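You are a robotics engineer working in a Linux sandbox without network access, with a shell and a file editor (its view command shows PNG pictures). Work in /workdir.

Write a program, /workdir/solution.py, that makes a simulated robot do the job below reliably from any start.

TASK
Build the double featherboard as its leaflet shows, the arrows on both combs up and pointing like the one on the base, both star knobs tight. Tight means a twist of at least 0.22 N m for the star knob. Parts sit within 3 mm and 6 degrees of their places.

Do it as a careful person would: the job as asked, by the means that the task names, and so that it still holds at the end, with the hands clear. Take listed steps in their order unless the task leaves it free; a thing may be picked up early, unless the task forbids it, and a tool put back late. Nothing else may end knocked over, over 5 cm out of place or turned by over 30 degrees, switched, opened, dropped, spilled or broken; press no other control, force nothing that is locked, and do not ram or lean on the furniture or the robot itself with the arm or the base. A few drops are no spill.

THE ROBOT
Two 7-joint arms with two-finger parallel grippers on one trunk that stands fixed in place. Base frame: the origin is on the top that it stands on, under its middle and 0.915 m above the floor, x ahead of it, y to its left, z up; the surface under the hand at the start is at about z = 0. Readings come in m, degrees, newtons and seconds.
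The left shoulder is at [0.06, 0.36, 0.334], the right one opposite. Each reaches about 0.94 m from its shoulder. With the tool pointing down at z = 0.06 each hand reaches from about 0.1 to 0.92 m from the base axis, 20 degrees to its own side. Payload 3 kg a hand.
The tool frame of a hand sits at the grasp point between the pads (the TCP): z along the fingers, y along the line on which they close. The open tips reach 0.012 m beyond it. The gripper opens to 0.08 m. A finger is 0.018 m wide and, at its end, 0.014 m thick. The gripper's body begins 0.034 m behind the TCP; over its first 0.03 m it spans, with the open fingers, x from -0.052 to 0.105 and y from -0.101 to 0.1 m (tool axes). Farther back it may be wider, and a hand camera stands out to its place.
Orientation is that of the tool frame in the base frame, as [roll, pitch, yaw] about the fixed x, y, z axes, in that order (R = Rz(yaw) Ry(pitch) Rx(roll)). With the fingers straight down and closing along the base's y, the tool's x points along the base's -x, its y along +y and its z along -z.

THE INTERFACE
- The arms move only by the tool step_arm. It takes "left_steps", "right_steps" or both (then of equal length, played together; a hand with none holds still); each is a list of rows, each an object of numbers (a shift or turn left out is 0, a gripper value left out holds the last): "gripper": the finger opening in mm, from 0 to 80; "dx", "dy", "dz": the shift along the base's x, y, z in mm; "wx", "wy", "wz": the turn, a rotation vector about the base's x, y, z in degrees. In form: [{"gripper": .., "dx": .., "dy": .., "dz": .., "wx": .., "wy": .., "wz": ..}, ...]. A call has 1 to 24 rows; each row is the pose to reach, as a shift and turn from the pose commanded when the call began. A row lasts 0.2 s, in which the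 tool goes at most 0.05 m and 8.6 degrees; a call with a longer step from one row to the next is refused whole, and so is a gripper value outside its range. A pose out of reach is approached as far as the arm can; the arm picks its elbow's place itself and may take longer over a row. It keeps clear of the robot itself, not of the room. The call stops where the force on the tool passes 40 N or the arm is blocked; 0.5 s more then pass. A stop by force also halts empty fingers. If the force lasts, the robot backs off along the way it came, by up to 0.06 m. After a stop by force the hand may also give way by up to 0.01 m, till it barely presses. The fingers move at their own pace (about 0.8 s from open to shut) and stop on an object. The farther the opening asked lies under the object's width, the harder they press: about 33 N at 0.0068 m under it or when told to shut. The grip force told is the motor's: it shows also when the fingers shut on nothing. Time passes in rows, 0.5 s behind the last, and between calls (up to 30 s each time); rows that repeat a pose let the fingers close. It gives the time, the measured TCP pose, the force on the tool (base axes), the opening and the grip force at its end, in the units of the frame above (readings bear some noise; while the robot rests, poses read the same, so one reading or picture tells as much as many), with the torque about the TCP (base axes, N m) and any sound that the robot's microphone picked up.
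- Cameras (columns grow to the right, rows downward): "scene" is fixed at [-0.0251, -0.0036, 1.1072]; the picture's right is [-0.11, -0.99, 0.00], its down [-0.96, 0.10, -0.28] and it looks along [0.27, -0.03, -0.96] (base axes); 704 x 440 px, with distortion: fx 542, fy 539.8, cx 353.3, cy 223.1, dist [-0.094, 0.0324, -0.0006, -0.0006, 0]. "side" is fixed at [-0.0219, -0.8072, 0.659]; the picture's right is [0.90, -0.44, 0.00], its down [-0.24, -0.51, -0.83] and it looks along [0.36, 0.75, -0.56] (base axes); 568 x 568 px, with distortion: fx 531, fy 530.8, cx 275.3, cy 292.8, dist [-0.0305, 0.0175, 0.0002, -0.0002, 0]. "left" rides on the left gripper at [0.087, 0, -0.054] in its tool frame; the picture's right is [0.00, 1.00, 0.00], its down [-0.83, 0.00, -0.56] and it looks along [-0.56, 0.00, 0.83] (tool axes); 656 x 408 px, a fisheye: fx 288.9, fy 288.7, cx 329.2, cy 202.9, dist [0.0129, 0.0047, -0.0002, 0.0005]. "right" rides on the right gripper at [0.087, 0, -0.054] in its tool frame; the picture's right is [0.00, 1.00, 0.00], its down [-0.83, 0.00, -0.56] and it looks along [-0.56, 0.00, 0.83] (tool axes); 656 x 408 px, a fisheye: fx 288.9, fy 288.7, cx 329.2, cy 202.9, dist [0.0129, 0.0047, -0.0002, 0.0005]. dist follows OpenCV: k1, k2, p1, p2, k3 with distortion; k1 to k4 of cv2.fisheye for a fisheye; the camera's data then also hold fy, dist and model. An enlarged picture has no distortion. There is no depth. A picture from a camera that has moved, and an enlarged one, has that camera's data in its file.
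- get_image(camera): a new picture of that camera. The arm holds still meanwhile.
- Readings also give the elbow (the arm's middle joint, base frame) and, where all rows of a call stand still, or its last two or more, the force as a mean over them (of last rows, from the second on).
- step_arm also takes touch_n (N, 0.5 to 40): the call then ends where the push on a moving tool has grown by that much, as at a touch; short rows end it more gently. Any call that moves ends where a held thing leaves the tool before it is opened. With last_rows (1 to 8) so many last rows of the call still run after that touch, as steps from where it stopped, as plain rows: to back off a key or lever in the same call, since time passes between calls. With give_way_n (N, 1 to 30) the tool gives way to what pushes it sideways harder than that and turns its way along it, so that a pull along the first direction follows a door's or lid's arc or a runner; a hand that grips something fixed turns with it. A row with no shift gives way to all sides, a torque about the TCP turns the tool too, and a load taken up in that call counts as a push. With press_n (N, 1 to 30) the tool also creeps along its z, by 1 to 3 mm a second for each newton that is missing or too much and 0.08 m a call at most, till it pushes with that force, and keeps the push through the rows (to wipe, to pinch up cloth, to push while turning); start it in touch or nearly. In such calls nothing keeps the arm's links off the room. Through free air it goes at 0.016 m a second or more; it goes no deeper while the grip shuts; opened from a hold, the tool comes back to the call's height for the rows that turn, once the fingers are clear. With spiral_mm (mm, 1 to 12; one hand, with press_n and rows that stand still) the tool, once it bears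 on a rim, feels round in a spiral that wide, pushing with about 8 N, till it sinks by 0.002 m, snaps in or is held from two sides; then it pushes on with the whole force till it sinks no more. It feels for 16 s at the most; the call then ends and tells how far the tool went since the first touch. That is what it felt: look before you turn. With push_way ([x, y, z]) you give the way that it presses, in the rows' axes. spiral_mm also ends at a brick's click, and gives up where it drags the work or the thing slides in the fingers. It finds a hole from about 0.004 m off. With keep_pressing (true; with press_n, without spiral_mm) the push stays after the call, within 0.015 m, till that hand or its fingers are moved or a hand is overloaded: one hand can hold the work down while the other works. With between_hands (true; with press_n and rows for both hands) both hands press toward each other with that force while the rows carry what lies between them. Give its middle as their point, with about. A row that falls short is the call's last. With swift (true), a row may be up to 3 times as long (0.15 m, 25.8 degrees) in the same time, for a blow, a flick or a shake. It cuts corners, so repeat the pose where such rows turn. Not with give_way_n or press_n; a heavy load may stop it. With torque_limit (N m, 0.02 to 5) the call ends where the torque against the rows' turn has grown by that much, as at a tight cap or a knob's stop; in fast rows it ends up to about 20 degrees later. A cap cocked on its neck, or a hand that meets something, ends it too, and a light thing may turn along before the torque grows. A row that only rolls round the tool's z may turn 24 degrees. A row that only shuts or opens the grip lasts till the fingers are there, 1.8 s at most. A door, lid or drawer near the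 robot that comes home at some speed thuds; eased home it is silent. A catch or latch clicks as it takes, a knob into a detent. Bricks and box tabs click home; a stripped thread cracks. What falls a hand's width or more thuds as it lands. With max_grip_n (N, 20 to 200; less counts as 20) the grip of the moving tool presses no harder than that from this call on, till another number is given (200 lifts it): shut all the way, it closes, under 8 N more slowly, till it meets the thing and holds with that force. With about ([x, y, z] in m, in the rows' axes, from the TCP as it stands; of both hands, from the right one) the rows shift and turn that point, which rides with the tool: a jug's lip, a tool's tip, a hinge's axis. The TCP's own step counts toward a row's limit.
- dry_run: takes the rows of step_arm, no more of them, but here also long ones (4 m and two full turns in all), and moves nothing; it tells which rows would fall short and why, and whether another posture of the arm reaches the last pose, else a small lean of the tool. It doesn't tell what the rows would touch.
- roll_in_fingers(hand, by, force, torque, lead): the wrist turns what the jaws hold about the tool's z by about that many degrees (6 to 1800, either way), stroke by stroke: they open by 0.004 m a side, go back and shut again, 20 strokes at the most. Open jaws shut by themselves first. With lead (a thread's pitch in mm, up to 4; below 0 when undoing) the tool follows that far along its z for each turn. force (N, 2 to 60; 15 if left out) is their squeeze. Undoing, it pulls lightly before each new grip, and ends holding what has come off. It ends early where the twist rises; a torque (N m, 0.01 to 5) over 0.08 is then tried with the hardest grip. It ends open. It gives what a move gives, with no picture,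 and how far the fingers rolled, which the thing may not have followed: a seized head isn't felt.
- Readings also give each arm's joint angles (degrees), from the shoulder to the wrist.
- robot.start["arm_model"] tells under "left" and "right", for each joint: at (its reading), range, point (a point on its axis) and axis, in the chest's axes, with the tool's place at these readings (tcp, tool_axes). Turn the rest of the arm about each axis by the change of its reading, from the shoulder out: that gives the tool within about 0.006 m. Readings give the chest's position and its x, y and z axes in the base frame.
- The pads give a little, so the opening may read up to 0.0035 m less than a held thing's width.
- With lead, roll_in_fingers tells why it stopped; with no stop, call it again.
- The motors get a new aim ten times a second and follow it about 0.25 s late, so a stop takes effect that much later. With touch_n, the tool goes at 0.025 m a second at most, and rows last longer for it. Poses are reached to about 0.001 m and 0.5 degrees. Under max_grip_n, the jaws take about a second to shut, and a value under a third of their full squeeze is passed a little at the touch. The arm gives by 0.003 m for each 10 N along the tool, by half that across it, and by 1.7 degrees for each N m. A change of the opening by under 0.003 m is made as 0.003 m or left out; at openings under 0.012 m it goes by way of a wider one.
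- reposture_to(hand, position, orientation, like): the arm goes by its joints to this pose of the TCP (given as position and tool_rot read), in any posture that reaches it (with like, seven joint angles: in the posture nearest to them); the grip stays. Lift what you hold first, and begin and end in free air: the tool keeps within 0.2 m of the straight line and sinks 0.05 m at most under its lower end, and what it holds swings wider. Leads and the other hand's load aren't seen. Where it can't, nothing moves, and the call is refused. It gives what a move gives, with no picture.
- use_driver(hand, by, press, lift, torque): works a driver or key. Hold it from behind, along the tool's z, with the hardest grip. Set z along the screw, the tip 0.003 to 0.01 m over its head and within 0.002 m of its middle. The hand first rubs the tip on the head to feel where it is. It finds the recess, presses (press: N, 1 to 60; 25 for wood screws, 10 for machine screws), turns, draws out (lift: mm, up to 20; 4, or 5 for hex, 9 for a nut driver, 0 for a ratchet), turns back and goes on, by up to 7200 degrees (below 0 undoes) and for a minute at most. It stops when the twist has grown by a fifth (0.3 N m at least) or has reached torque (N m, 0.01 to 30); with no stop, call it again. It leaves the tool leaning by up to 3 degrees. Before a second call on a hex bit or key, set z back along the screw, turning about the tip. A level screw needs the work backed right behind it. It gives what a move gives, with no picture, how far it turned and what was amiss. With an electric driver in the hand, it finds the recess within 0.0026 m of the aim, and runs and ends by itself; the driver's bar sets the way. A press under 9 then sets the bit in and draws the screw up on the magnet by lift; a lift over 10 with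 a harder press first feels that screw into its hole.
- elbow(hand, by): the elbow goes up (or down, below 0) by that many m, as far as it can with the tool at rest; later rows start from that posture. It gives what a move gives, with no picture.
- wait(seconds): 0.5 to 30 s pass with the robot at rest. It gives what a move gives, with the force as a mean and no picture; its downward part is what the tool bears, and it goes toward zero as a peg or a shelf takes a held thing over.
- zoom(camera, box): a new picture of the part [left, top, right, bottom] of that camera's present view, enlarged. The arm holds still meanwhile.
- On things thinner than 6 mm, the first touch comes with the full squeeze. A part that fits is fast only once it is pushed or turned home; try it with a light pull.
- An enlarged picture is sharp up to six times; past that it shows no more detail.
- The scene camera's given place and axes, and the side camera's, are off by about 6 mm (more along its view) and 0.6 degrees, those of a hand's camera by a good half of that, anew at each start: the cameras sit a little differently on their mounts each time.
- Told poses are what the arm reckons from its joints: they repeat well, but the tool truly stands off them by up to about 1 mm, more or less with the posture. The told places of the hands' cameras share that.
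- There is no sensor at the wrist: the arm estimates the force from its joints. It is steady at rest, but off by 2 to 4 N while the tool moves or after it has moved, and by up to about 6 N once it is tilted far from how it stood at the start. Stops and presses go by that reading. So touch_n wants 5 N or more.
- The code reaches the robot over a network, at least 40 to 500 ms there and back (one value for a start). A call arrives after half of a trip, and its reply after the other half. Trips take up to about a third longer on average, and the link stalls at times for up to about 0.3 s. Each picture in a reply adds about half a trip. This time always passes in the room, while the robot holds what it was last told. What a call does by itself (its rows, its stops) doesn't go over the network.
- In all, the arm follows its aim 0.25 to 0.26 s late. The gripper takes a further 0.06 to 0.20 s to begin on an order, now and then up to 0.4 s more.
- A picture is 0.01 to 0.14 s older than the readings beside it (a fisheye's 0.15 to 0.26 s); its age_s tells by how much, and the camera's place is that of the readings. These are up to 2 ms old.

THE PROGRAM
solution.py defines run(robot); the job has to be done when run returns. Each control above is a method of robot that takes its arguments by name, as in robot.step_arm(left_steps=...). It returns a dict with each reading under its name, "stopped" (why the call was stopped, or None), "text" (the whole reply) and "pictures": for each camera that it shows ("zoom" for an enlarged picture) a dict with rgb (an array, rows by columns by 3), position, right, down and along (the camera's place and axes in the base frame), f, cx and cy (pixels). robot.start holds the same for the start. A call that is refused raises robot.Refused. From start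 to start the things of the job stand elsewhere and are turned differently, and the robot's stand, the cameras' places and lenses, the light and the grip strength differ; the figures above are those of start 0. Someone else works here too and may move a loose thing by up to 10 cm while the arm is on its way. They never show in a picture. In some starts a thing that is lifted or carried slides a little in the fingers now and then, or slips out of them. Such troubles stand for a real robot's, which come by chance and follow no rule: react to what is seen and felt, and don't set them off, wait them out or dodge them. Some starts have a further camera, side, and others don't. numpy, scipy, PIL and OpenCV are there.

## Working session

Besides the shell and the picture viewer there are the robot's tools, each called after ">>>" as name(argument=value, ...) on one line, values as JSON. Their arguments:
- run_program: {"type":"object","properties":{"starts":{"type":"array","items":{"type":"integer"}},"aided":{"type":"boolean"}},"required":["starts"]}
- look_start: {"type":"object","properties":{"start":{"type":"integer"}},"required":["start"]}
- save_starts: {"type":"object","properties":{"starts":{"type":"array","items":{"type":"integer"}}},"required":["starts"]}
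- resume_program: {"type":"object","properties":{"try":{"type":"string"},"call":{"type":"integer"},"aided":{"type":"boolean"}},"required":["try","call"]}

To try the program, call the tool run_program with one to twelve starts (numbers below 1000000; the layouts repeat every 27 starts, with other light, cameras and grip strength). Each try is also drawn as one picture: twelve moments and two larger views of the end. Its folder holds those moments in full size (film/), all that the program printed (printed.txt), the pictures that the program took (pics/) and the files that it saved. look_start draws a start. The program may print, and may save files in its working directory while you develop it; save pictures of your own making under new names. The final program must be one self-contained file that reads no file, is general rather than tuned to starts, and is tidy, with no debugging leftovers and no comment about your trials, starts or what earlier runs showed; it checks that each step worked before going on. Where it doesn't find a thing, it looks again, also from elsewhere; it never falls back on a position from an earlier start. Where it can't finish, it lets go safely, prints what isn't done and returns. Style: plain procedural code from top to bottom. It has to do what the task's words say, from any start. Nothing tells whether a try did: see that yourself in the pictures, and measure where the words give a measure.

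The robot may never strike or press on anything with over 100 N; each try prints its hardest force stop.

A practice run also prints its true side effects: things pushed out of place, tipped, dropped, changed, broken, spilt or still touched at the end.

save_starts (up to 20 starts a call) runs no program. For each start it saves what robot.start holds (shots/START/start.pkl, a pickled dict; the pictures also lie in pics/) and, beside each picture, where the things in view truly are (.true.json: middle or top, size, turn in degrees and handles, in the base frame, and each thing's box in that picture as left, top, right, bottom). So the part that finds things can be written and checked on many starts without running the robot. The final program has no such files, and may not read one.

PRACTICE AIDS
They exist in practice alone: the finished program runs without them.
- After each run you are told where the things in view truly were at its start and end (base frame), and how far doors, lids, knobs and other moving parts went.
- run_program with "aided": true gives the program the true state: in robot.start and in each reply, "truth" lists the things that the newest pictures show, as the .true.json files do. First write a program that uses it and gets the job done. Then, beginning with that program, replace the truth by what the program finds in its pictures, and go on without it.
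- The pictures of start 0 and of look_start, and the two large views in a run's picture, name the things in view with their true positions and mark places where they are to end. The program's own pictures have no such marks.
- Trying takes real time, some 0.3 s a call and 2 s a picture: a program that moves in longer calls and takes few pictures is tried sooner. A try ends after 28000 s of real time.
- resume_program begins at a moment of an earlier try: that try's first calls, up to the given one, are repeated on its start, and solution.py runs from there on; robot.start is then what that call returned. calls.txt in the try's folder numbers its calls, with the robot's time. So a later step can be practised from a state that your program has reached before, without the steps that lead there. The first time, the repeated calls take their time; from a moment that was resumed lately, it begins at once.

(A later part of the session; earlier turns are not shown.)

```bash
cd /workdir; wc -l src/*; cat src/a_head.py src/b_arm.py
```

```text
   110 src/a_head.py
    11 src/a_zdbg.py
   391 src/b_arm.py
   121 src/c_shapes.py
   252 src/d_see.py
    50 src/e_room.py
    58 src/f_look.py
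   291 src/g_find.py
   299 src/h_plan.py
   172 src/i_hand.py
   300 src/j_fit.py
   180 src/k_run.py
  2235 total
"""Builds the double featherboard: comb, two spacers, comb, two washers, two star knobs."""
import itertools
from types import SimpleNamespace as Record

import cv2
import numpy as np
from scipy import ndimage
from scipy.spatial.transform import Rotation

HANDS = ("left", "right")
UP = np.array([0.0, 0.0, 1.0])

# What the program knows at the moment: the robot, its last reply and the things it has seen.
now = Record()


class Trouble(Exception):
    """A step did not go as planned."""


class Refusal(Trouble):
    """The robot did not take a call."""


class NoRoom(Trouble):
    """No hand can get its fingers round a part."""


class DeadEnd(Exception):
    """The job cannot be finished."""


# ---------------------------------------------------------------- geometry

def turn(axis, degrees):
    return Rotation.from_rotvec(unit(axis) * np.radians(degrees)).as_matrix()


def unit(v):
    v = np.asarray(v, float)
    return v / np.maximum(np.linalg.norm(v, axis=-1, keepdims=True), 1e-12)


def pose(position=(0, 0, 0), axes=np.eye(3)):
    T = np.eye(4)
    T[:3, :3], T[:3, 3] = axes, position
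    return T


def inverse(T):
    return pose(-T[:3, :3].T @ T[:3, 3], T[:3, :3].T)


def apply(T, points):
    return np.asarray(points, float) @ T[:3, :3].T + T[:3, 3]


def shifted(T, by):
    return pose(T[:3, 3] + by, T[:3, :3])


def nudge(step):
    """The pose for a small step: three shifts, then a rotation vector in radians."""
    return pose(step[:3], Rotation.from_rotvec(step[3:]).as_matrix())


def angle(a, b):
    return np.degrees(np.arccos(np.clip(unit(a) @ unit(b), -1, 1)))


def heading(v):
    return np.degrees(np.arctan2(v[1], v[0]))


def turn_between(a, b):
    """By how many degrees two poses are turned against each other."""
    return np.degrees(Rotation.from_matrix(a[:3, :3] @ b[:3, :3].T).magnitude())


def is_close(a, b):
    return np.linalg.norm(a[:3, 3] - b[:3, 3]) < 0.03 and turn_between(a, b) < 32


def swing(a, b):
    """The shortest turn that takes direction a to b."""
    return turn(np.cross(a, b) + [1e-9, 0, 0], angle(a, b))


def upright(axes):
    return swing(axes[:, 2], UP) @ axes


def tool_axes(yaw, lean=0.0):
    """Fingers down. At yaw 0 the camera is on the robot's side; a lean above 0 lowers it."""
    return turn(UP, yaw) @ np.diag([-1.0, 1.0, -1.0]) @ turn([0, 1, 0], -lean)


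def block(centre, size, axes=np.eye(3)):
    return pose(centre, axes), np.asarray(size, float) / 2


def distance_to_blocks(points, blocks):
    """For each point, its distance to the nearest block (below 0 inside one)."""
    least = np.full(points.shape[:-1], 9.0)
    for T, half in blocks:
        d = np.abs((points - T[:3, 3]) @ T[:3, :3]) - half
        outside = np.sqrt((np.maximum(d, 0) ** 2).sum(-1))
        least = np.minimum(least, outside + np.minimum(d.max(-1), 0))
    return least


# ---------------------------------------------------------------- the arms

SHOULDER = {"left": np.array([0.06, 0.36, 0.334]), "right": np.array([0.06, -0.36, 0.334])}
MIRROR = {"left": -1.0, "right": 1.0}
JOINT_LOW = np.array([-164.0, -99, -164, 6, -164, -33, -209])
JOINT_HIGH = np.array([164.0, 99, 164, 174, 164, 179, 119])
JOINT_WEIGHT = np.array([1.0, 1.0, 0.8, 1.0, 0.7, 0.7, 0.3])
UPPER_ARM = np.array([0.0825, 0, 0.316])
FOREARM = np.array([-0.0825, 0, 0.384])
WRIST = np.array([-0.088, 0, 0.207])
FINGERTIP, WIDEST = 0.012, 0.08

# Balls that cover the links: frame, x, y, z, radius. The first six stay near the shoulder.
LINK_BALLS = np.array(
    [[0, 0, y, 0, 0.07] for y in (-0.065, 0.065)]
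    + [[1, 0, 0, z, 0.07] for z in (0.06, 0.13, 0.2)] + [[1, 0.03, 0, 0.26, 0.075]]
    + [[2, 0, y, 0, 0.068] for y in (-0.055, 0.055)]
    + [[2, -0.05, 0, 0.05, 0.08], [2, -0.0825, 0, 0.11, 0.07], [2, -0.0825, 0, 0.17, 0.07]]
    + [[3, 0, y, z, 0.055] for y in (-0.06, 0.06) for z in (-0.15, -0.075, 0)]
    + [[4, 0, 0, 0, 0.06], [4, -0.045, 0, 0, 0.06], [4, -0.088, 0, -0.025, 0.058], [4, -0.088, 0, 0.03, 0.058]])
PALM = np.array([[0, 0, -0.125, 0.048]])


def hand_balls(opening):
    """Balls that cover the gripper, in the tool frame: x, y, z, radius."""
    balls = [[0, 0, -0.125, 0.048], [0.05, 0, -0.085, 0.012], [-0.041, 0, -0.072, 0.017]]
    balls += [[0.092, y, -0.066, 0.017] for y in (-0.007, 0.007)]
    balls += [[x, y, -0.05, 0.005] for x in (-0.048, -0.035) for y in (-0.012, 0, 0.012)]
    balls += [[x, y, -0.125, 0.024] for x in (-0.02, 0.02) for y in (-0.068, 0.068)]
    balls += [[0, y, z, r] for y in (-0.072, -0.036, 0, 0.036, 0.072) for z, r in ((-0.085, 0.03), (-0.06, 0.027))]
    balls += [[x, y, -0.043, 0.009] for x in (-0.011, 0.011) for y in np.linspace(-0.092, 0.092, 11)]
    for side in (-1, 1):
        balls += [[x, side * (opening / 2 + y), z, 0.003] for x in (-0.006, 0.006)
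                  for y in (0.003, 0.011) for z in (-0.003, FINGERTIP - 0.003)]
        balls += [[0, side * (opening / 2 + 0.013), -0.012, 0.009], [0, side * (opening / 2 + 0.018), -0.026, 0.011]]
    return np.array(balls)


def about_z(a):
    c, s, o = np.cos(a), np.sin(a), np.zeros_like(a)
    return np.stack([c, -s, o, s, c, o, o, o, o + 1], -1).reshape(-1, 3, 3)


def about_y(a):
    c, s, o = np.cos(a), np.sin(a), np.zeros_like(a)
    return np.stack([c, o, s, o, o + 1, o, -s, o, c], -1).reshape(-1, 3, 3)


def link_frames(hand, postures):
    """Origins and axes of shoulder, upper arm, elbow, forearm, wrist and tool for each posture."""
    q, m = np.radians(np.atleast_2d(postures)), MIRROR[hand]
    R0 = about_z(m * q[:, 0])
    R1 = R0 @ about_y(q[:, 1]) @ about_z(m * q[:, 2])
    R2 = R1 @ about_y(q[:, 3])
    R3 = R2 @ about_z(m * q[:, 4])
    R4 = R3 @ about_y(q[:, 5])
    R5 = R4 @ about_z(m * q[:, 6])
    shoulder = np.tile(SHOULDER[hand], (len(q), 1))
    elbow = shoulder + R1 @ UPPER_ARM
    wrist = elbow + R2 @ FOREARM
    return (np.stack([shoulder, shoulder, elbow, wrist, wrist, wrist + R4 @ WRIST], 1),
            np.stack([R0, R1, R2, R3, R4, R5], 1))


def tool_at(hand, posture):
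    origins, axes = link_frames(hand, posture)
    return pose(origins[0, 5], axes[0, 5])


def postures_for(hand, T, margin=3.0, step=1.5):
    """All postures that put the tool at T, solved in closed form for each angle of the last joint."""
    m = MIRROR[hand]
    q7 = np.radians(np.arange(JOINT_LOW[6], JOINT_HIGH[6], step))
    R4 = T[:3, :3] @ about_z(-m * q7)
    reach = T[:3, 3] - R4 @ WRIST - SHOULDER[hand]
    a, b = np.linalg.norm(UPPER_ARM), np.linalg.norm(FOREARM)
    bend = ((reach ** 2).sum(1) - a * a - b * b) / (2 * a * b)
    q4 = np.arccos(np.clip(bend, -1, 1)) + np.arcsin(UPPER_ARM[0] / a) - np.arcsin(FOREARM[0] / b)
    in_forearm = about_y(-q4) @ UPPER_ARM + FOREARM
    in_wrist = np.einsum("nji,nj->ni", R4, reach)
    sine = -in_wrist[:, 1] / in_forearm[:, 0]
    ok = (np.abs(bend) < 0.97) & (np.abs(sine) < 1)
    q7, q4, in_forearm, in_wrist, sine, R4 = (v[ok] for v in (q7, q4, in_forearm, in_wrist, sine, R4))
    found = []
    for q5 in (np.arcsin(sine), np.pi - np.arcsin(sine)):
        q6 = np.arctan2(np.cos(q5) * in_forearm[:, 0], in_forearm[:, 2]) - np.arctan2(in_wrist[:, 0], in_wrist[:, 2])
        R1 = R4 @ about_y(-q6) @ about_z(-q5) @ about_y(-q4)
        for s in (1, -1):
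            q1 = np.arctan2(s * R1[:, 1, 2], s * R1[:, 0, 2])
            q2 = s * np.arccos(np.clip(R1[:, 2, 2], -1, 1))
            q3 = np.arctan2(s * R1[:, 2, 1], -s * R1[:, 2, 0])
            found.append(np.stack([m * q1, q2, m * q3, q4, m * q5, q6, q7], 1))
    middle = (JOINT_LOW + JOINT_HIGH) / 2
    q = (np.degrees(np.concatenate(found)) - middle + 180) % 360 - 180 + middle
    return q[((q > JOINT_LOW + margin) & (q < JOINT_HIGH - margin)).all(1)]


def arm_balls(hand, postures, tool_balls):
    """Centres (posture, ball, xyz) and radii of the balls on the links, then of those on the tool."""
    origins, axes = link_frames(hand, postures)
    balls = np.vstack([LINK_BALLS, np.c_[np.full(len(tool_balls), 5), tool_balls]])
    frame = balls[:, 0].astype(int)
    return origins[:, frame] + np.einsum("nbij,bj->nbi", axes[:, frame], balls[:, 1:4]), balls[:, 4]


def other(hand):
    return HANDS[1 - HANDS.index(hand)]


def column_gap(hand, points):
    """Distance from points to the space round an arm's column that the robot does not go into."""
    aside = np.linalg.norm(points[..., :2] - SHOULDER[hand][:2], axis=-1)
    return np.hypot(aside, np.maximum(points[..., 2] - 0.35, 0)) - np.interp(points[..., 2], [0.14, 0.25], [0.104, 0.112])


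def ball_gaps(centres, their_centres, their_radii):
    """For each centre, its distance to the nearest of those balls."""
    square = (centres ** 2).sum(-1)[..., None] + (their_centres ** 2).sum(-1) - 2 * centres @ their_centres.T
    return (np.sqrt(np.maximum(square, 0)) - their_radii).min(-1)


def arm_cover(hand, posture):
    """Centres and radii of the balls that cover an arm in that posture, with its hand as it is."""
    centres, radii = arm_balls(hand, posture, tool_cover(hand))
    return centres[0], radii


def arm_clearance(hand, postures, tool_balls, blocks, other_arm=None):
    """For each posture, the room that its links and that its tool have, as two arrays."""
    centres, radii = arm_balls(hand, postures, tool_balls)
    gap = np.minimum(distance_to_blocks(centres, blocks), column_gap(other(hand), centres))
    n = len(LINK_BALLS)
    gap[:, 11:] = np.minimum(gap[:, 11:], column_gap(hand, centres[:, 11:]))
    if other_arm is not None:
        gap = np.minimum(gap, ball_gaps(centres, *other_arm) - 0.025)
    own = np.linalg.norm(centres[:, n:, None] - centres[:, None, :6], axis=-1) - radii[:6]
    gap[:, n:] = np.minimum(gap[:, n:], own.min(-1))
    gap -= radii
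    return gap[:, :n].min(1), gap[:, n:].min(1)


def tool_clearance(poses, tool_balls, blocks):
    """For each pose, the room that the tool has there."""
    centres = np.array([apply(T, tool_balls[:, :3]) for T in poses])
    gap = np.minimum(distance_to_blocks(centres, blocks), np.minimum(*(column_gap(hand, centres) for hand in HANDS)))
    return (gap - tool_balls[:, 3]).min(1)


def posture_cost(hand, postures):
    """Low for easy postures: the elbow high, the wrist unflipped, the joints far from their limits."""
    slack = np.minimum(postures - JOINT_LOW, JOINT_HIGH - postures)
    elbow = link_frames(hand, postures)[0][:, 2]
    return (4 * np.maximum(0, 15 - slack).sum(1) + 600 * np.maximum(0, 0.58 - elbow[:, 2])
            + 0.25 * np.abs(postures[:, [0, 2, 4]]).sum(1))


def joint_distance(a, b):
    return np.linalg.norm((a - b) * JOINT_WEIGHT, axis=-1)


def best_posture(hand, stations, blocks, near, other_arm=None):
    """The easiest posture at the first pose from which the arm can go on through the further ones.

    Returns its cost and the posture, or None if there is none.
    """
    chain = [postures_for(hand, stations[0])]
    for T in stations[1:]:
        further = postures_for(hand, T, margin=2.0)
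        if not len(further) or not len(chain[0]):
            return None
        apart = joint_distance(chain[-1][:, None], further[None])
        chain.append(further[apart.argmin(1)])
        chain = [q[apart.min(1) < 40] for q in chain]
    if not len(chain[0]):
        return None
    change = joint_distance(chain[0], near)
    cost = np.mean([posture_cost(hand, q) for q in chain], 0)
    cost += 2.0 * change - 70 if is_close(tool_at(hand, near), stations[0]) else 0.4 * change
    order = np.argsort(cost)
    for batch in (order[:24:4], order[24::8]):
        if len(batch):
            links, wrist = arm_clearance(hand, np.concatenate([q[batch] for q in chain]), PALM, blocks, other_arm)
            room = np.minimum(links, wrist + 0.01).reshape(len(chain), -1).min(0)
            total = np.where(room > 0.012, cost[batch] + 2000 * np.maximum(0, 0.04 - room), np.inf)
            if np.isfinite(total.min()):
                return total.min(), chain[0][batch[total.argmin()]]
    return None


# ---------------------------------------------------------------- moving

def command(name, **arguments):
    """Calls the robot and sees to it that the hands still have what they held. Returns why it stopped early, or None."""
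    try:
        now.reply = getattr(now.robot, name)(**arguments)
    except now.robot.Refused as refusal:
        raise Refusal(f"{name} was refused: {refusal}")
    if now.reply['time_s'] > 2000: raise SystemExit('too long')  #DBG
    if now.reply['stopped'] and 'as much as was asked' not in now.reply['stopped']: dbg('STOP', name, now.reply['stopped'][:150])  #DBG
    for hand, grip in now.held.items():
        if grip and opening(hand) < grip.width - 0.007:
            now.held[hand], now.spot = None, apply(tool(hand) @ grip.T, SHAPES[grip.kind].middle)
            raise Trouble(f"a {grip.kind} slipped out of the {hand} hand")
    return now.reply["stopped"]


def play(hand, rows, **options):
    """Plays rows with one hand. Returns why they stopped early, or None."""
    return command("step_arm", **{hand + "_steps": rows}, **options)


def joints(hand):
    return np.array(now.reply[hand + "_joint angles"], float)


def tool(hand):
    axes = Rotation.from_euler("xyz", now.reply[hand + "_tool_rot"], degrees=True).as_matrix()
    return pose(now.reply[hand + "_position"], axes)


def opening(hand):
    return now.reply[hand + "_opening"]


def twist(hand):
    return now.reply[hand + "_torque"][2]


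def cover_with(grip):
    cover = SHAPES[grip.kind].balls
    return np.vstack([hand_balls(grip.width), np.c_[apply(grip.T, cover[:, :3]), cover[:, 3]]])


def tool_cover(hand):
    """Balls that cover the gripper and what it holds."""
    return cover_with(now.held[hand]) if now.held[hand] else hand_balls(opening(hand))


def leg_is_free(hand, a, b, balls, blocks, other_arm, ends):
    """Whether the straight way between two postures is clear; near the ends it may be as tight as there."""
    way = np.linspace(a, b, int(joint_distance(a, b) / 2.5) + 3)
    links, tool_gap = arm_clearance(hand, way, balls, blocks, other_arm)
    tcp = link_frames(hand, way)[0][:, 5]
    need_links, need_tool = np.full(len(way), 0.015), np.full(len(way), 0.025)
    for posture, link_room, tool_room in ends:
        away = joint_distance(way, posture)
        need_links = np.minimum(need_links, link_room - 0.003 + 0.0002 * away)
        need_tool = np.minimum(need_tool, tool_room - 0.002 + 0.0004 * away)
    return (links > need_links).all() and (tool_gap > need_tool).all() and tcp[:, 2].max() < 0.62


def raised(hand, posture, by):
    options = postures_for(hand, shifted(tool_at(hand, posture), by))
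    return options[[joint_distance(options, posture).argmin()]] if len(options) else np.empty((0, 7))


def plan_way(hand, goal):
    """Postures that lead from the present one to the goal, found by growing a tree from each end."""
    start, around = joints(hand), (tool_cover(hand), obstacles(), arm_cover(other(hand), joints(other(hand))))
    ends = [(q, *(gap[0] for gap in arm_clearance(hand, q, *around))) for q in (start, goal)]
    if min(ends[1][1:]) < 0.002:
        raise Trouble(f"the {hand} arm has no room where it is to go")

    def free(a, b):
        return leg_is_free(hand, a, b, *around, ends)

    if free(start, goal):
        return [goal]
    trees = [[[start]], [[goal]]]
    tries = [(side, q) for lift in (0.05, 0.1, 0.18) for side in (0, 1) for q in raised(hand, trees[side][0][0], lift * UP)]
    for k in range(400):
        spread = (12 + k / 8) / JOINT_WEIGHT ** 0.5
        q = start + (goal - start) * now.random.random() + now.random.normal(size=7) * spread
        tries.append((k % 2, np.clip(q, JOINT_LOW + 5, JOINT_HIGH - 5)))
    for side, q in tries:
        if min(gap[0] for gap in arm_clearance(hand, q, *around)) < 0.015:
            continue
        branch = min(trees[side], key=lambda way: joint_distance(way[-1], q))
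        if not free(branch[-1], q):
            continue
        trees[side].append(branch + [q])
        for meeting in sorted(trees[1 - side], key=lambda way: joint_distance(way[-1], q))[:3]:
            if free(q, meeting[-1]):
                way = (branch + [q] + meeting[::-1])[::1 - 2 * side]
                short = [0]
                while short[-1] < len(way) - 1:
                    i = short[-1]
                    short.append(next(j for j in range(len(way) - 1, i, -1) if j == i + 1 or free(way[i], way[j])))
                return [way[i] for i in short[1:]]
    raise Trouble(f"the {hand} arm finds no clear way")


def split_leg(hand, a, b):
    """Cuts a leg into pieces in which the tool stays near the straight line and hardly sinks."""
    tcp = link_frames(hand, np.linspace(a, b, 11))[0][:, 5]
    stray = np.linalg.norm(tcp - np.linspace(tcp[0], tcp[-1], 11), axis=1).max()
    sink = min(tcp[0, 2], tcp[-1, 2]) - tcp[:, 2].min()
    if stray < 0.1 and sink < 0.025:
        return [b]
    return split_leg(hand, a, (a + b) / 2) + split_leg(hand, (a + b) / 2, b)


def reposture(hand, posture):
    """Goes by the joints to a posture; a way that the robot refuses as a whole is taken in halves."""
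    T, start = tool_at(hand, posture), joints(hand)
    angles = Rotation.from_matrix(T[:3, :3]).as_euler("xyz", degrees=True)
    try:
        stopped = command("reposture_to", hand=hand, position=T[:3, 3].tolist(), orientation=angles.tolist(), like=posture.tolist())
    except Refusal:
        if joint_distance(start, posture) < 12:
            raise
        reposture(hand, (start + posture) / 2)
        reposture(hand, posture)
    else:
        if stopped:
            raise Trouble(stopped)


def follow_way(hand, posture):
    if joint_distance(joints(hand), posture) > 1:
        for goal in plan_way(hand, posture):
            for q in split_leg(hand, joints(hand), goal):
                reposture(hand, q)


def arms_gap(hand, way, other_posture):
    """How near an arm that goes through these postures comes to the other one."""
    centres, radii = arm_balls(hand, way, tool_cover(hand))
    return (ball_gaps(centres, *arm_cover(other(hand), other_posture)) - radii).min()


def park(hand, others_way=None):
    """Puts the hand high up on its own side, clear of the postures that the other arm is to go through."""
    blocks, side, options = obstacles(), -MIRROR[hand], []
    way = joints(other(hand)) if others_way is None else others_way
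    for z, y, x in itertools.product((0.36, 0.5), (0.42, 0.54, 0.66, 0.33), (0.42, 0.33)):
        T = pose([x, side * y, z], tool_axes(side * 60 * (y > 0.6)))
        found = tool_clearance([T], tool_cover(hand), blocks)[0] > 0.03 and best_posture(hand, [T], blocks, joints(hand))
        if found:
            options.append((arms_gap(other(hand), way, found[1]), found[1]))
            if options[-1][0] > 0.08:
                break
    if not options:
        raise Trouble(f"there is no room to park the {hand} arm")
    follow_way(hand, max(options, key=lambda option: option[0])[1])


def travel(hand, posture):
    """Takes the arm through free air to a posture; the other arm makes room if it holds nothing."""
    way = np.linspace(joints(hand), posture, 12)
    if not now.held[other(hand)] and arms_gap(hand, way, joints(other(hand))) < 0.07:
        park(other(hand), way)
    follow_way(hand, posture)


def slide(hand, T, stride=0.02, rest=0, **options):
    """Moves the tool to T on a straight line. Returns why it stopped early, or None."""
    while True:
        here = tool(hand)
        shift = T[:3, 3] - here[:3, 3]
        spin = Rotation.from_matrix(T[:3, :3] @ here[:3, :3].T).as_rotvec(degrees=True)
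        count = int(max(np.linalg.norm(shift) / stride, np.linalg.norm(spin) / 6)) + 1
        shares = [min(1.0, k / count) for k in range(1, count + rest + 1)][:24]
        rows = [dict(zip(("dx", "dy", "dz", "wx", "wy", "wz"), (np.r_[1000 * shift, spin] * s).tolist())) for s in shares]
        stopped = play(hand, rows, **options)
        to_go = np.linalg.norm(tool(hand)[:3, 3] - T[:3, 3])
        if stopped or count <= 24 and to_go < 0.005:
            return stopped
        if to_go > max(0.005, np.linalg.norm(shift) - 0.003):
            return "the arm fell short"


def glide(hand, T, **options):
    """Moves the tool to T on a straight line on which nothing should stop it."""
    stopped = slide(hand, T, **options)
    if stopped:
        raise Trouble(stopped)


def roll(hand, degrees):
    """Turns a hand that points down about its own axis, anticlockwise as seen from above."""
    count = int(abs(degrees) / 20) + 1
    stopped = play(hand, [{"wz": float(degrees * k / count)} for k in range(1, count + 1)])
    if stopped:
        raise Trouble(stopped)


def set_grip(hand, width, force=200):
    if width == 0 or abs(min(width, WIDEST) - opening(hand)) > 0.002:
        play(hand, [{"gripper": 1000 * float(min(width, WIDEST))}], max_grip_n=force)
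```

```bash
cd /workdir; cat src/a_zdbg.py src/c_shapes.py src/e_room.py
```

```text
import sys, time, pickle  #DBG
np.set_printoptions(precision=4, suppress=True, linewidth=200)  #DBG
def dbg(*a):  #DBG
    print(f"[{now.reply['time_s']:.0f}]", *[np.round(x, 4 if np.abs(x).max() < 0.7 and x.size == 3 and False else (1 if np.abs(x).max() > 0.7 else 4)) if isinstance(x, np.ndarray) else x for x in a])  #DBG
def draw(view, items, name):  #DBG
    now.drawn = getattr(now, 'drawn', 0) + 1  #DBG
    im = np.clip(255 * (view.image / np.percentile(view.image, 99.5)) ** 0.8, 0, 255).astype(np.uint8)[:, :, ::-1].copy()  #DBG
    for kind, T, others in items:  #DBG
        for u in visible_edges(view, kind, T, others)[1]: cv2.circle(im, tuple(u.round().astype(int)), 1, (0, 0, 255), -1)  #DBG
    cv2.imwrite(f"v{now.drawn:03d}_{now.reply['time_s']:.0f}_{name}.jpg", im)  #DBG
    pickle.dump(dict(picture=view.picture, items=items, mount=now.mount, board=now.board, things=now.things, fitted=now.fitted, held=now.held, colour=now.board_colour, reply={k: v for k, v in now.reply.items() if k != 'pictures'}, centre=on_plane(view, [view.half, view.half], middle_of(items[0][0], items[0][1]), view.T[:3, 2]), reach=view.half * view.grain, grain=view.grain), open(f"v{now.drawn:03d}_{now.reply['time_s']:.0f}_{name}.pkl", 'wb'))  #DBG

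# ---------------------------------------------------------------- the parts
# A shape is a table of edge points: place, direction, the normals of the two faces that meet
# there, and whether the edge is sharp (a smooth one shows only on the outline). Sizes in mm.

def edge_rows(a, b, normal_1, normal_2, sharp, spacing):
    count = max(1, round(np.linalg.norm(b - a) / spacing))
    places = a + (b - a) * ((np.arange(count) + 0.5) / count)[:, None]
    return np.c_[places / 1000, np.tile(np.r_[unit(b - a), normal_1, normal_2, sharp], (count, 1))]


def loft(rings, spacing, sharp_rings=None):
    """Edges of a solid given by anticlockwise polygons (z, corners), from the bottom up."""
    rings = [np.c_[corners, np.full(len(corners), z)] for z, corners in rings]
    sides = [unit(np.cross(np.roll(low, -1, 0) - low, high - low)) for low, high in zip(rings, rings[1:])]
    faces = [np.tile(-UP, (len(rings[0]), 1))] + sides + [np.tile(UP, (len(rings[0]), 1))]
    rows = []
    for k, ring in enumerate(rings):
        for i in range(len(ring)):
            sharp = sharp_rings is None or k in sharp_rings
            rows.append(edge_rows(ring[i], ring[(i + 1) % len(ring)], faces[k][i], faces[k + 1][i], sharp, spacing))
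            if k < len(sides):
                corner = sides[k][i - 1] @ sides[k][i] < 0.6
                rows.append(edge_rows(ring[i], rings[k + 1][i], sides[k][i - 1], sides[k][i], corner, spacing))
    return np.vstack(rows)


def marking(corners, z, facing, spacing, closed=True):
    """Edges of a figure on a flat face: a printed arrow, or the rim of a hole."""
    ring = np.c_[corners, np.full(len(corners), z)]
    pairs = zip(ring if closed else ring[:-1], np.roll(ring, -1, 0))
    return np.vstack([edge_rows(a, b, facing * UP, facing * UP, True, spacing) for a, b in pairs])


def circle(radius, count=48, lobes=0.0, y=0.0):
    a = 2 * np.pi * np.arange(count) / count
    return (radius + lobes * np.cos(6 * a))[:, None] * np.c_[np.cos(a), np.sin(a)] + [0, y]


def rectangle(x0, x1, y0, y1):
    return np.array([[x0, y0], [x1, y0], [x1, y1], [x0, y1]], float)


def arrow(x, length, head=17.5, width=7.0, shaft=2.0):
    tail, neck = length / 2, head - length / 2
    return np.array([[-shaft, tail], [-shaft, neck], [-width, neck], [0, -tail], [width, neck], [shaft, neck], [shaft, tail]]) + [x, 0]


def mm_block(x0, x1, y0, y1, z0, z1):
    low, high = np.array([x0, y0, z0]) / 1000, np.array([x1, y1, z1]) / 1000
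    return block((low + high) / 2, high - low)


def shape(edges, middle, slabs=(), rounds=(), blocks=None, balls=()):
    """Slabs and rounds (y, radius, lobes, z0, z1) hide edges; the arms avoid the blocks; balls cover it when held."""
    edges, middle = np.vstack(edges), np.array(middle) / 1000
    return Record(edges=edges, middle=middle, radius=np.linalg.norm(edges[:, :3] - middle, axis=1).max(),
                                 slabs=slabs, rounds=np.array(rounds, float) / 1000, blocks=blocks or slabs,
                                 balls=np.array(balls, float) / 1000)


STUD_Y, STUD_TOP, PLATE, COMB, SPACER, WASHER, KNOB = 0.045, 0.079, 0.016, 0.014, 0.020, 0.002, 0.024


BASE_ARROW = marking(arrow(-43.1, 46.3, 17.7, 7.15, 2.05), 16, 1, 1.5)


def base_shape():
    """Its origin lies on the board midway between the studs; its arrow points along -y."""
    edges = [loft([(0, rectangle(-60, 14, -84.3, 84.3)), (15, rectangle(-60, 14, -84.3, 84.3)),
                   (16, rectangle(-59, 13, -83.3, 83.3))], 3, sharp_rings=[]), BASE_ARROW]
    edges += [loft([(16, circle(3.95, 24, y=y)), (76.9, circle(3.95, 24, y=y)), (78.8, circle(2.5, 24, y=y))], 2, [])
              for y in (-45, 45)]
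    plate = mm_block(-60, 14, -84.3, 84.3, 0, 16)
    return shape(edges, [-23, 0, 16], [plate], [[y, 4, 0, 0, 78] for y in (-45, 45)],
                 [plate] + [mm_block(-4, 4, y - 4, y + 4, 0, 79) for y in (-45, 45)])


def comb_shape():
    """Its origin lies on the plain face midway between the slots; feathers along +x, arrow along -y."""
    outline = np.array([[-13.5, -75], [13.5, -75], [13.5, -61.5], [42.5, -76.5], [42.5, 60], [13.5, 75], [-13.5, 75]])
    edges = [loft([(0, outline), (14, outline)], 3)]
    edges += [marking(rectangle(-8, 8, y - 4.6, y + 4.6), z, facing, 1.5) for y in (-45, 45) for z, facing in ((0, -1), (14, 1))]
    edges.append(marking(arrow(0.4, 46.2), 14, 1, 1.5))
    balls = [[x, y, 7, 9] for x in (-5, 14.5, 34) for y in np.linspace(-68, 68, 7)]
    return shape(edges, [14.5, 0, 7], [mm_block(-13.5, 13.5, -75, 75, 0, 14), mm_block(13.5, 42.5, -62, 60, 0, 14)],
                 blocks=[mm_block(-13.5, 42.5, -76.5, 75, 0, 14)], balls=balls)


def ring_shape(radius, bore, height):
    edges = [loft([(0, circle(radius)), (height, circle(radius))], 1.5),
             marking(circle(bore, 24), 0, -1, 1.5), marking(circle(bore, 24), height, 1, 1.5)]
    return shape(edges, [0, 0, height / 2], rounds=[[0, radius, 0, 0, height]],
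                 blocks=[mm_block(-radius, radius, -radius, radius, 0, height)], balls=[[0, 0, height / 2, radius]])


def knob_shape():
    """Its origin lies at the mouth of its thread; one lobe points along +x."""
    rim, inset = circle(17.9, 72, 2.15), circle(16.0, 72, 2.1)
    edges = [loft([(12, inset), (13.2, rim), (21.9, rim), (24, inset)], 1.5, [0, 3]),
             loft([(0, circle(9.6)), (12, circle(9.6))], 1.5, [0]), marking(circle(4.0, 24), 0, -1, 1.5)]
    return shape(edges, [0, 0, 12], rounds=[[0, 9.6, 0, 0, 12], [0, 17.6, 2.15, 13, 23]],
                 blocks=[mm_block(-19, 19, -19, 19, 0, 24)], balls=[[0, 0, 15, 19]])


def board_shape():
    outline = rectangle(-155, 155, -380, 380)
    return shape([loft([(0, outline), (12, outline)], 5)], [0, 0, 12], [mm_block(-155, 155, -380, 380, 0, 12)])


def pads_shape():
    """The edges of the dark finger pads, fully open, as the hand's camera sees them. Its origin is the TCP."""
    lines = np.array([[[8.7, 42, 10.7], [8.7, 48.5, 10.7]], [[8.7, 49.8, 9], [8.7, 49.9, -3]],
                      [[7, 48.7, -4.7], [-6.5, 48.7, -4.7]], [[-8.6, 48, -4.7], [-8.6, 42, -4.7]]])
    facing = unit([1, 0, -1])
    return shape([edge_rows(a * [1, s, 1], b * [1, s, 1], facing, facing, True, 0.6) for a, b in lines for s in (-1, 1)], [0, 0, 0])


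SHAPES = {"base": base_shape(), "comb": comb_shape(), "spacer": ring_shape(11, 4.5, 20),
          "washer": ring_shape(12, 4.4, 2), "knob": knob_shape(), "board": board_shape(), "pads": pads_shape()}


# ---------------------------------------------------------------- the bench

BOARD_SIZE = np.array([0.31, 0.76, 0.012])
BOARD_TOP = 0.012
WALL_ASIDE = 0.59
RISERS = [(x, -0.235) for x in (-0.09, 0)] + [(x, 0.234 + y) for x in (-0.075, 0.055) for y in (-0.045, 0.045)]


def ground_blocks():
    """The bench top, the kit board and the risers on it."""
    blocks = [block([0, 0, -0.5], [4, 4, 1]), block([0, 0, BOARD_TOP / 2], BOARD_SIZE)]
    blocks += [block([x, y, BOARD_TOP + 0.004], [0.043, 0.012, 0.008]) for x, y in RISERS]
    return [(now.board @ T, half) for T, half in blocks]


def room_blocks():
    """The space round the kit board that the arms keep out of: walls, leaflets, other gear, the camera's post."""
    lean = turn([0, 1, 0], 36)
    around = [block([0, WALL_ASIDE + 0.5, 1], [4, 1, 3]), block([0.87, 0, 1], [1, 4, 3]),
              block(np.array([0.172, 0.05, 0]) + lean @ [0.05, 0, 0.165], [0.1, 0.94, 0.34], lean),
              block([0.22, -0.53, 0.04], [0.2, 0.17, 0.09]), block([-0.04, -0.75, 0.04], [0.15, 0.4, 0.08]),
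              block([0.1, -1.09, 0.09], [0.5, 1.0, 0.18])]
    camera_post = [block([-0.04, 0, 0.6], [0.14, 0.09, 1.2]), block([0, 0, 0.03], [0.15, 0.11, 0.06])]
    return [(now.board @ T, half) for T, half in around] + camera_post


def riders(kind, T, level=False):
    """The parts that are fitted on a thing that stands at T: as they were last seen, or else pressed level."""
    return [Record(kind=part.kind, T=T @ (pose(part.spot) if level and part.kind == "comb" else part.T))
            for part in now.fitted.values() if kind == "base"]


def known(but=None, level=False):
    """All parts whose places are known, except those in the hands."""
    things = [thing for thing in now.things if thing is not but]
    return things + [part for thing in things for part in riders(thing.kind, thing.T, level)]


def blocks_of(things):
    return [(thing.T @ T, half) for thing in things for T, half in SHAPES[thing.kind].blocks]


def obstacles(but=None, level=False):
    return ground_blocks() + room_blocks() + blocks_of(known(but, level))


def bearers(things):
    """The blocks on which a small part may lie."""
    return ground_blocks() + blocks_of(thing for thing in things if thing.kind in LARGE)
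```

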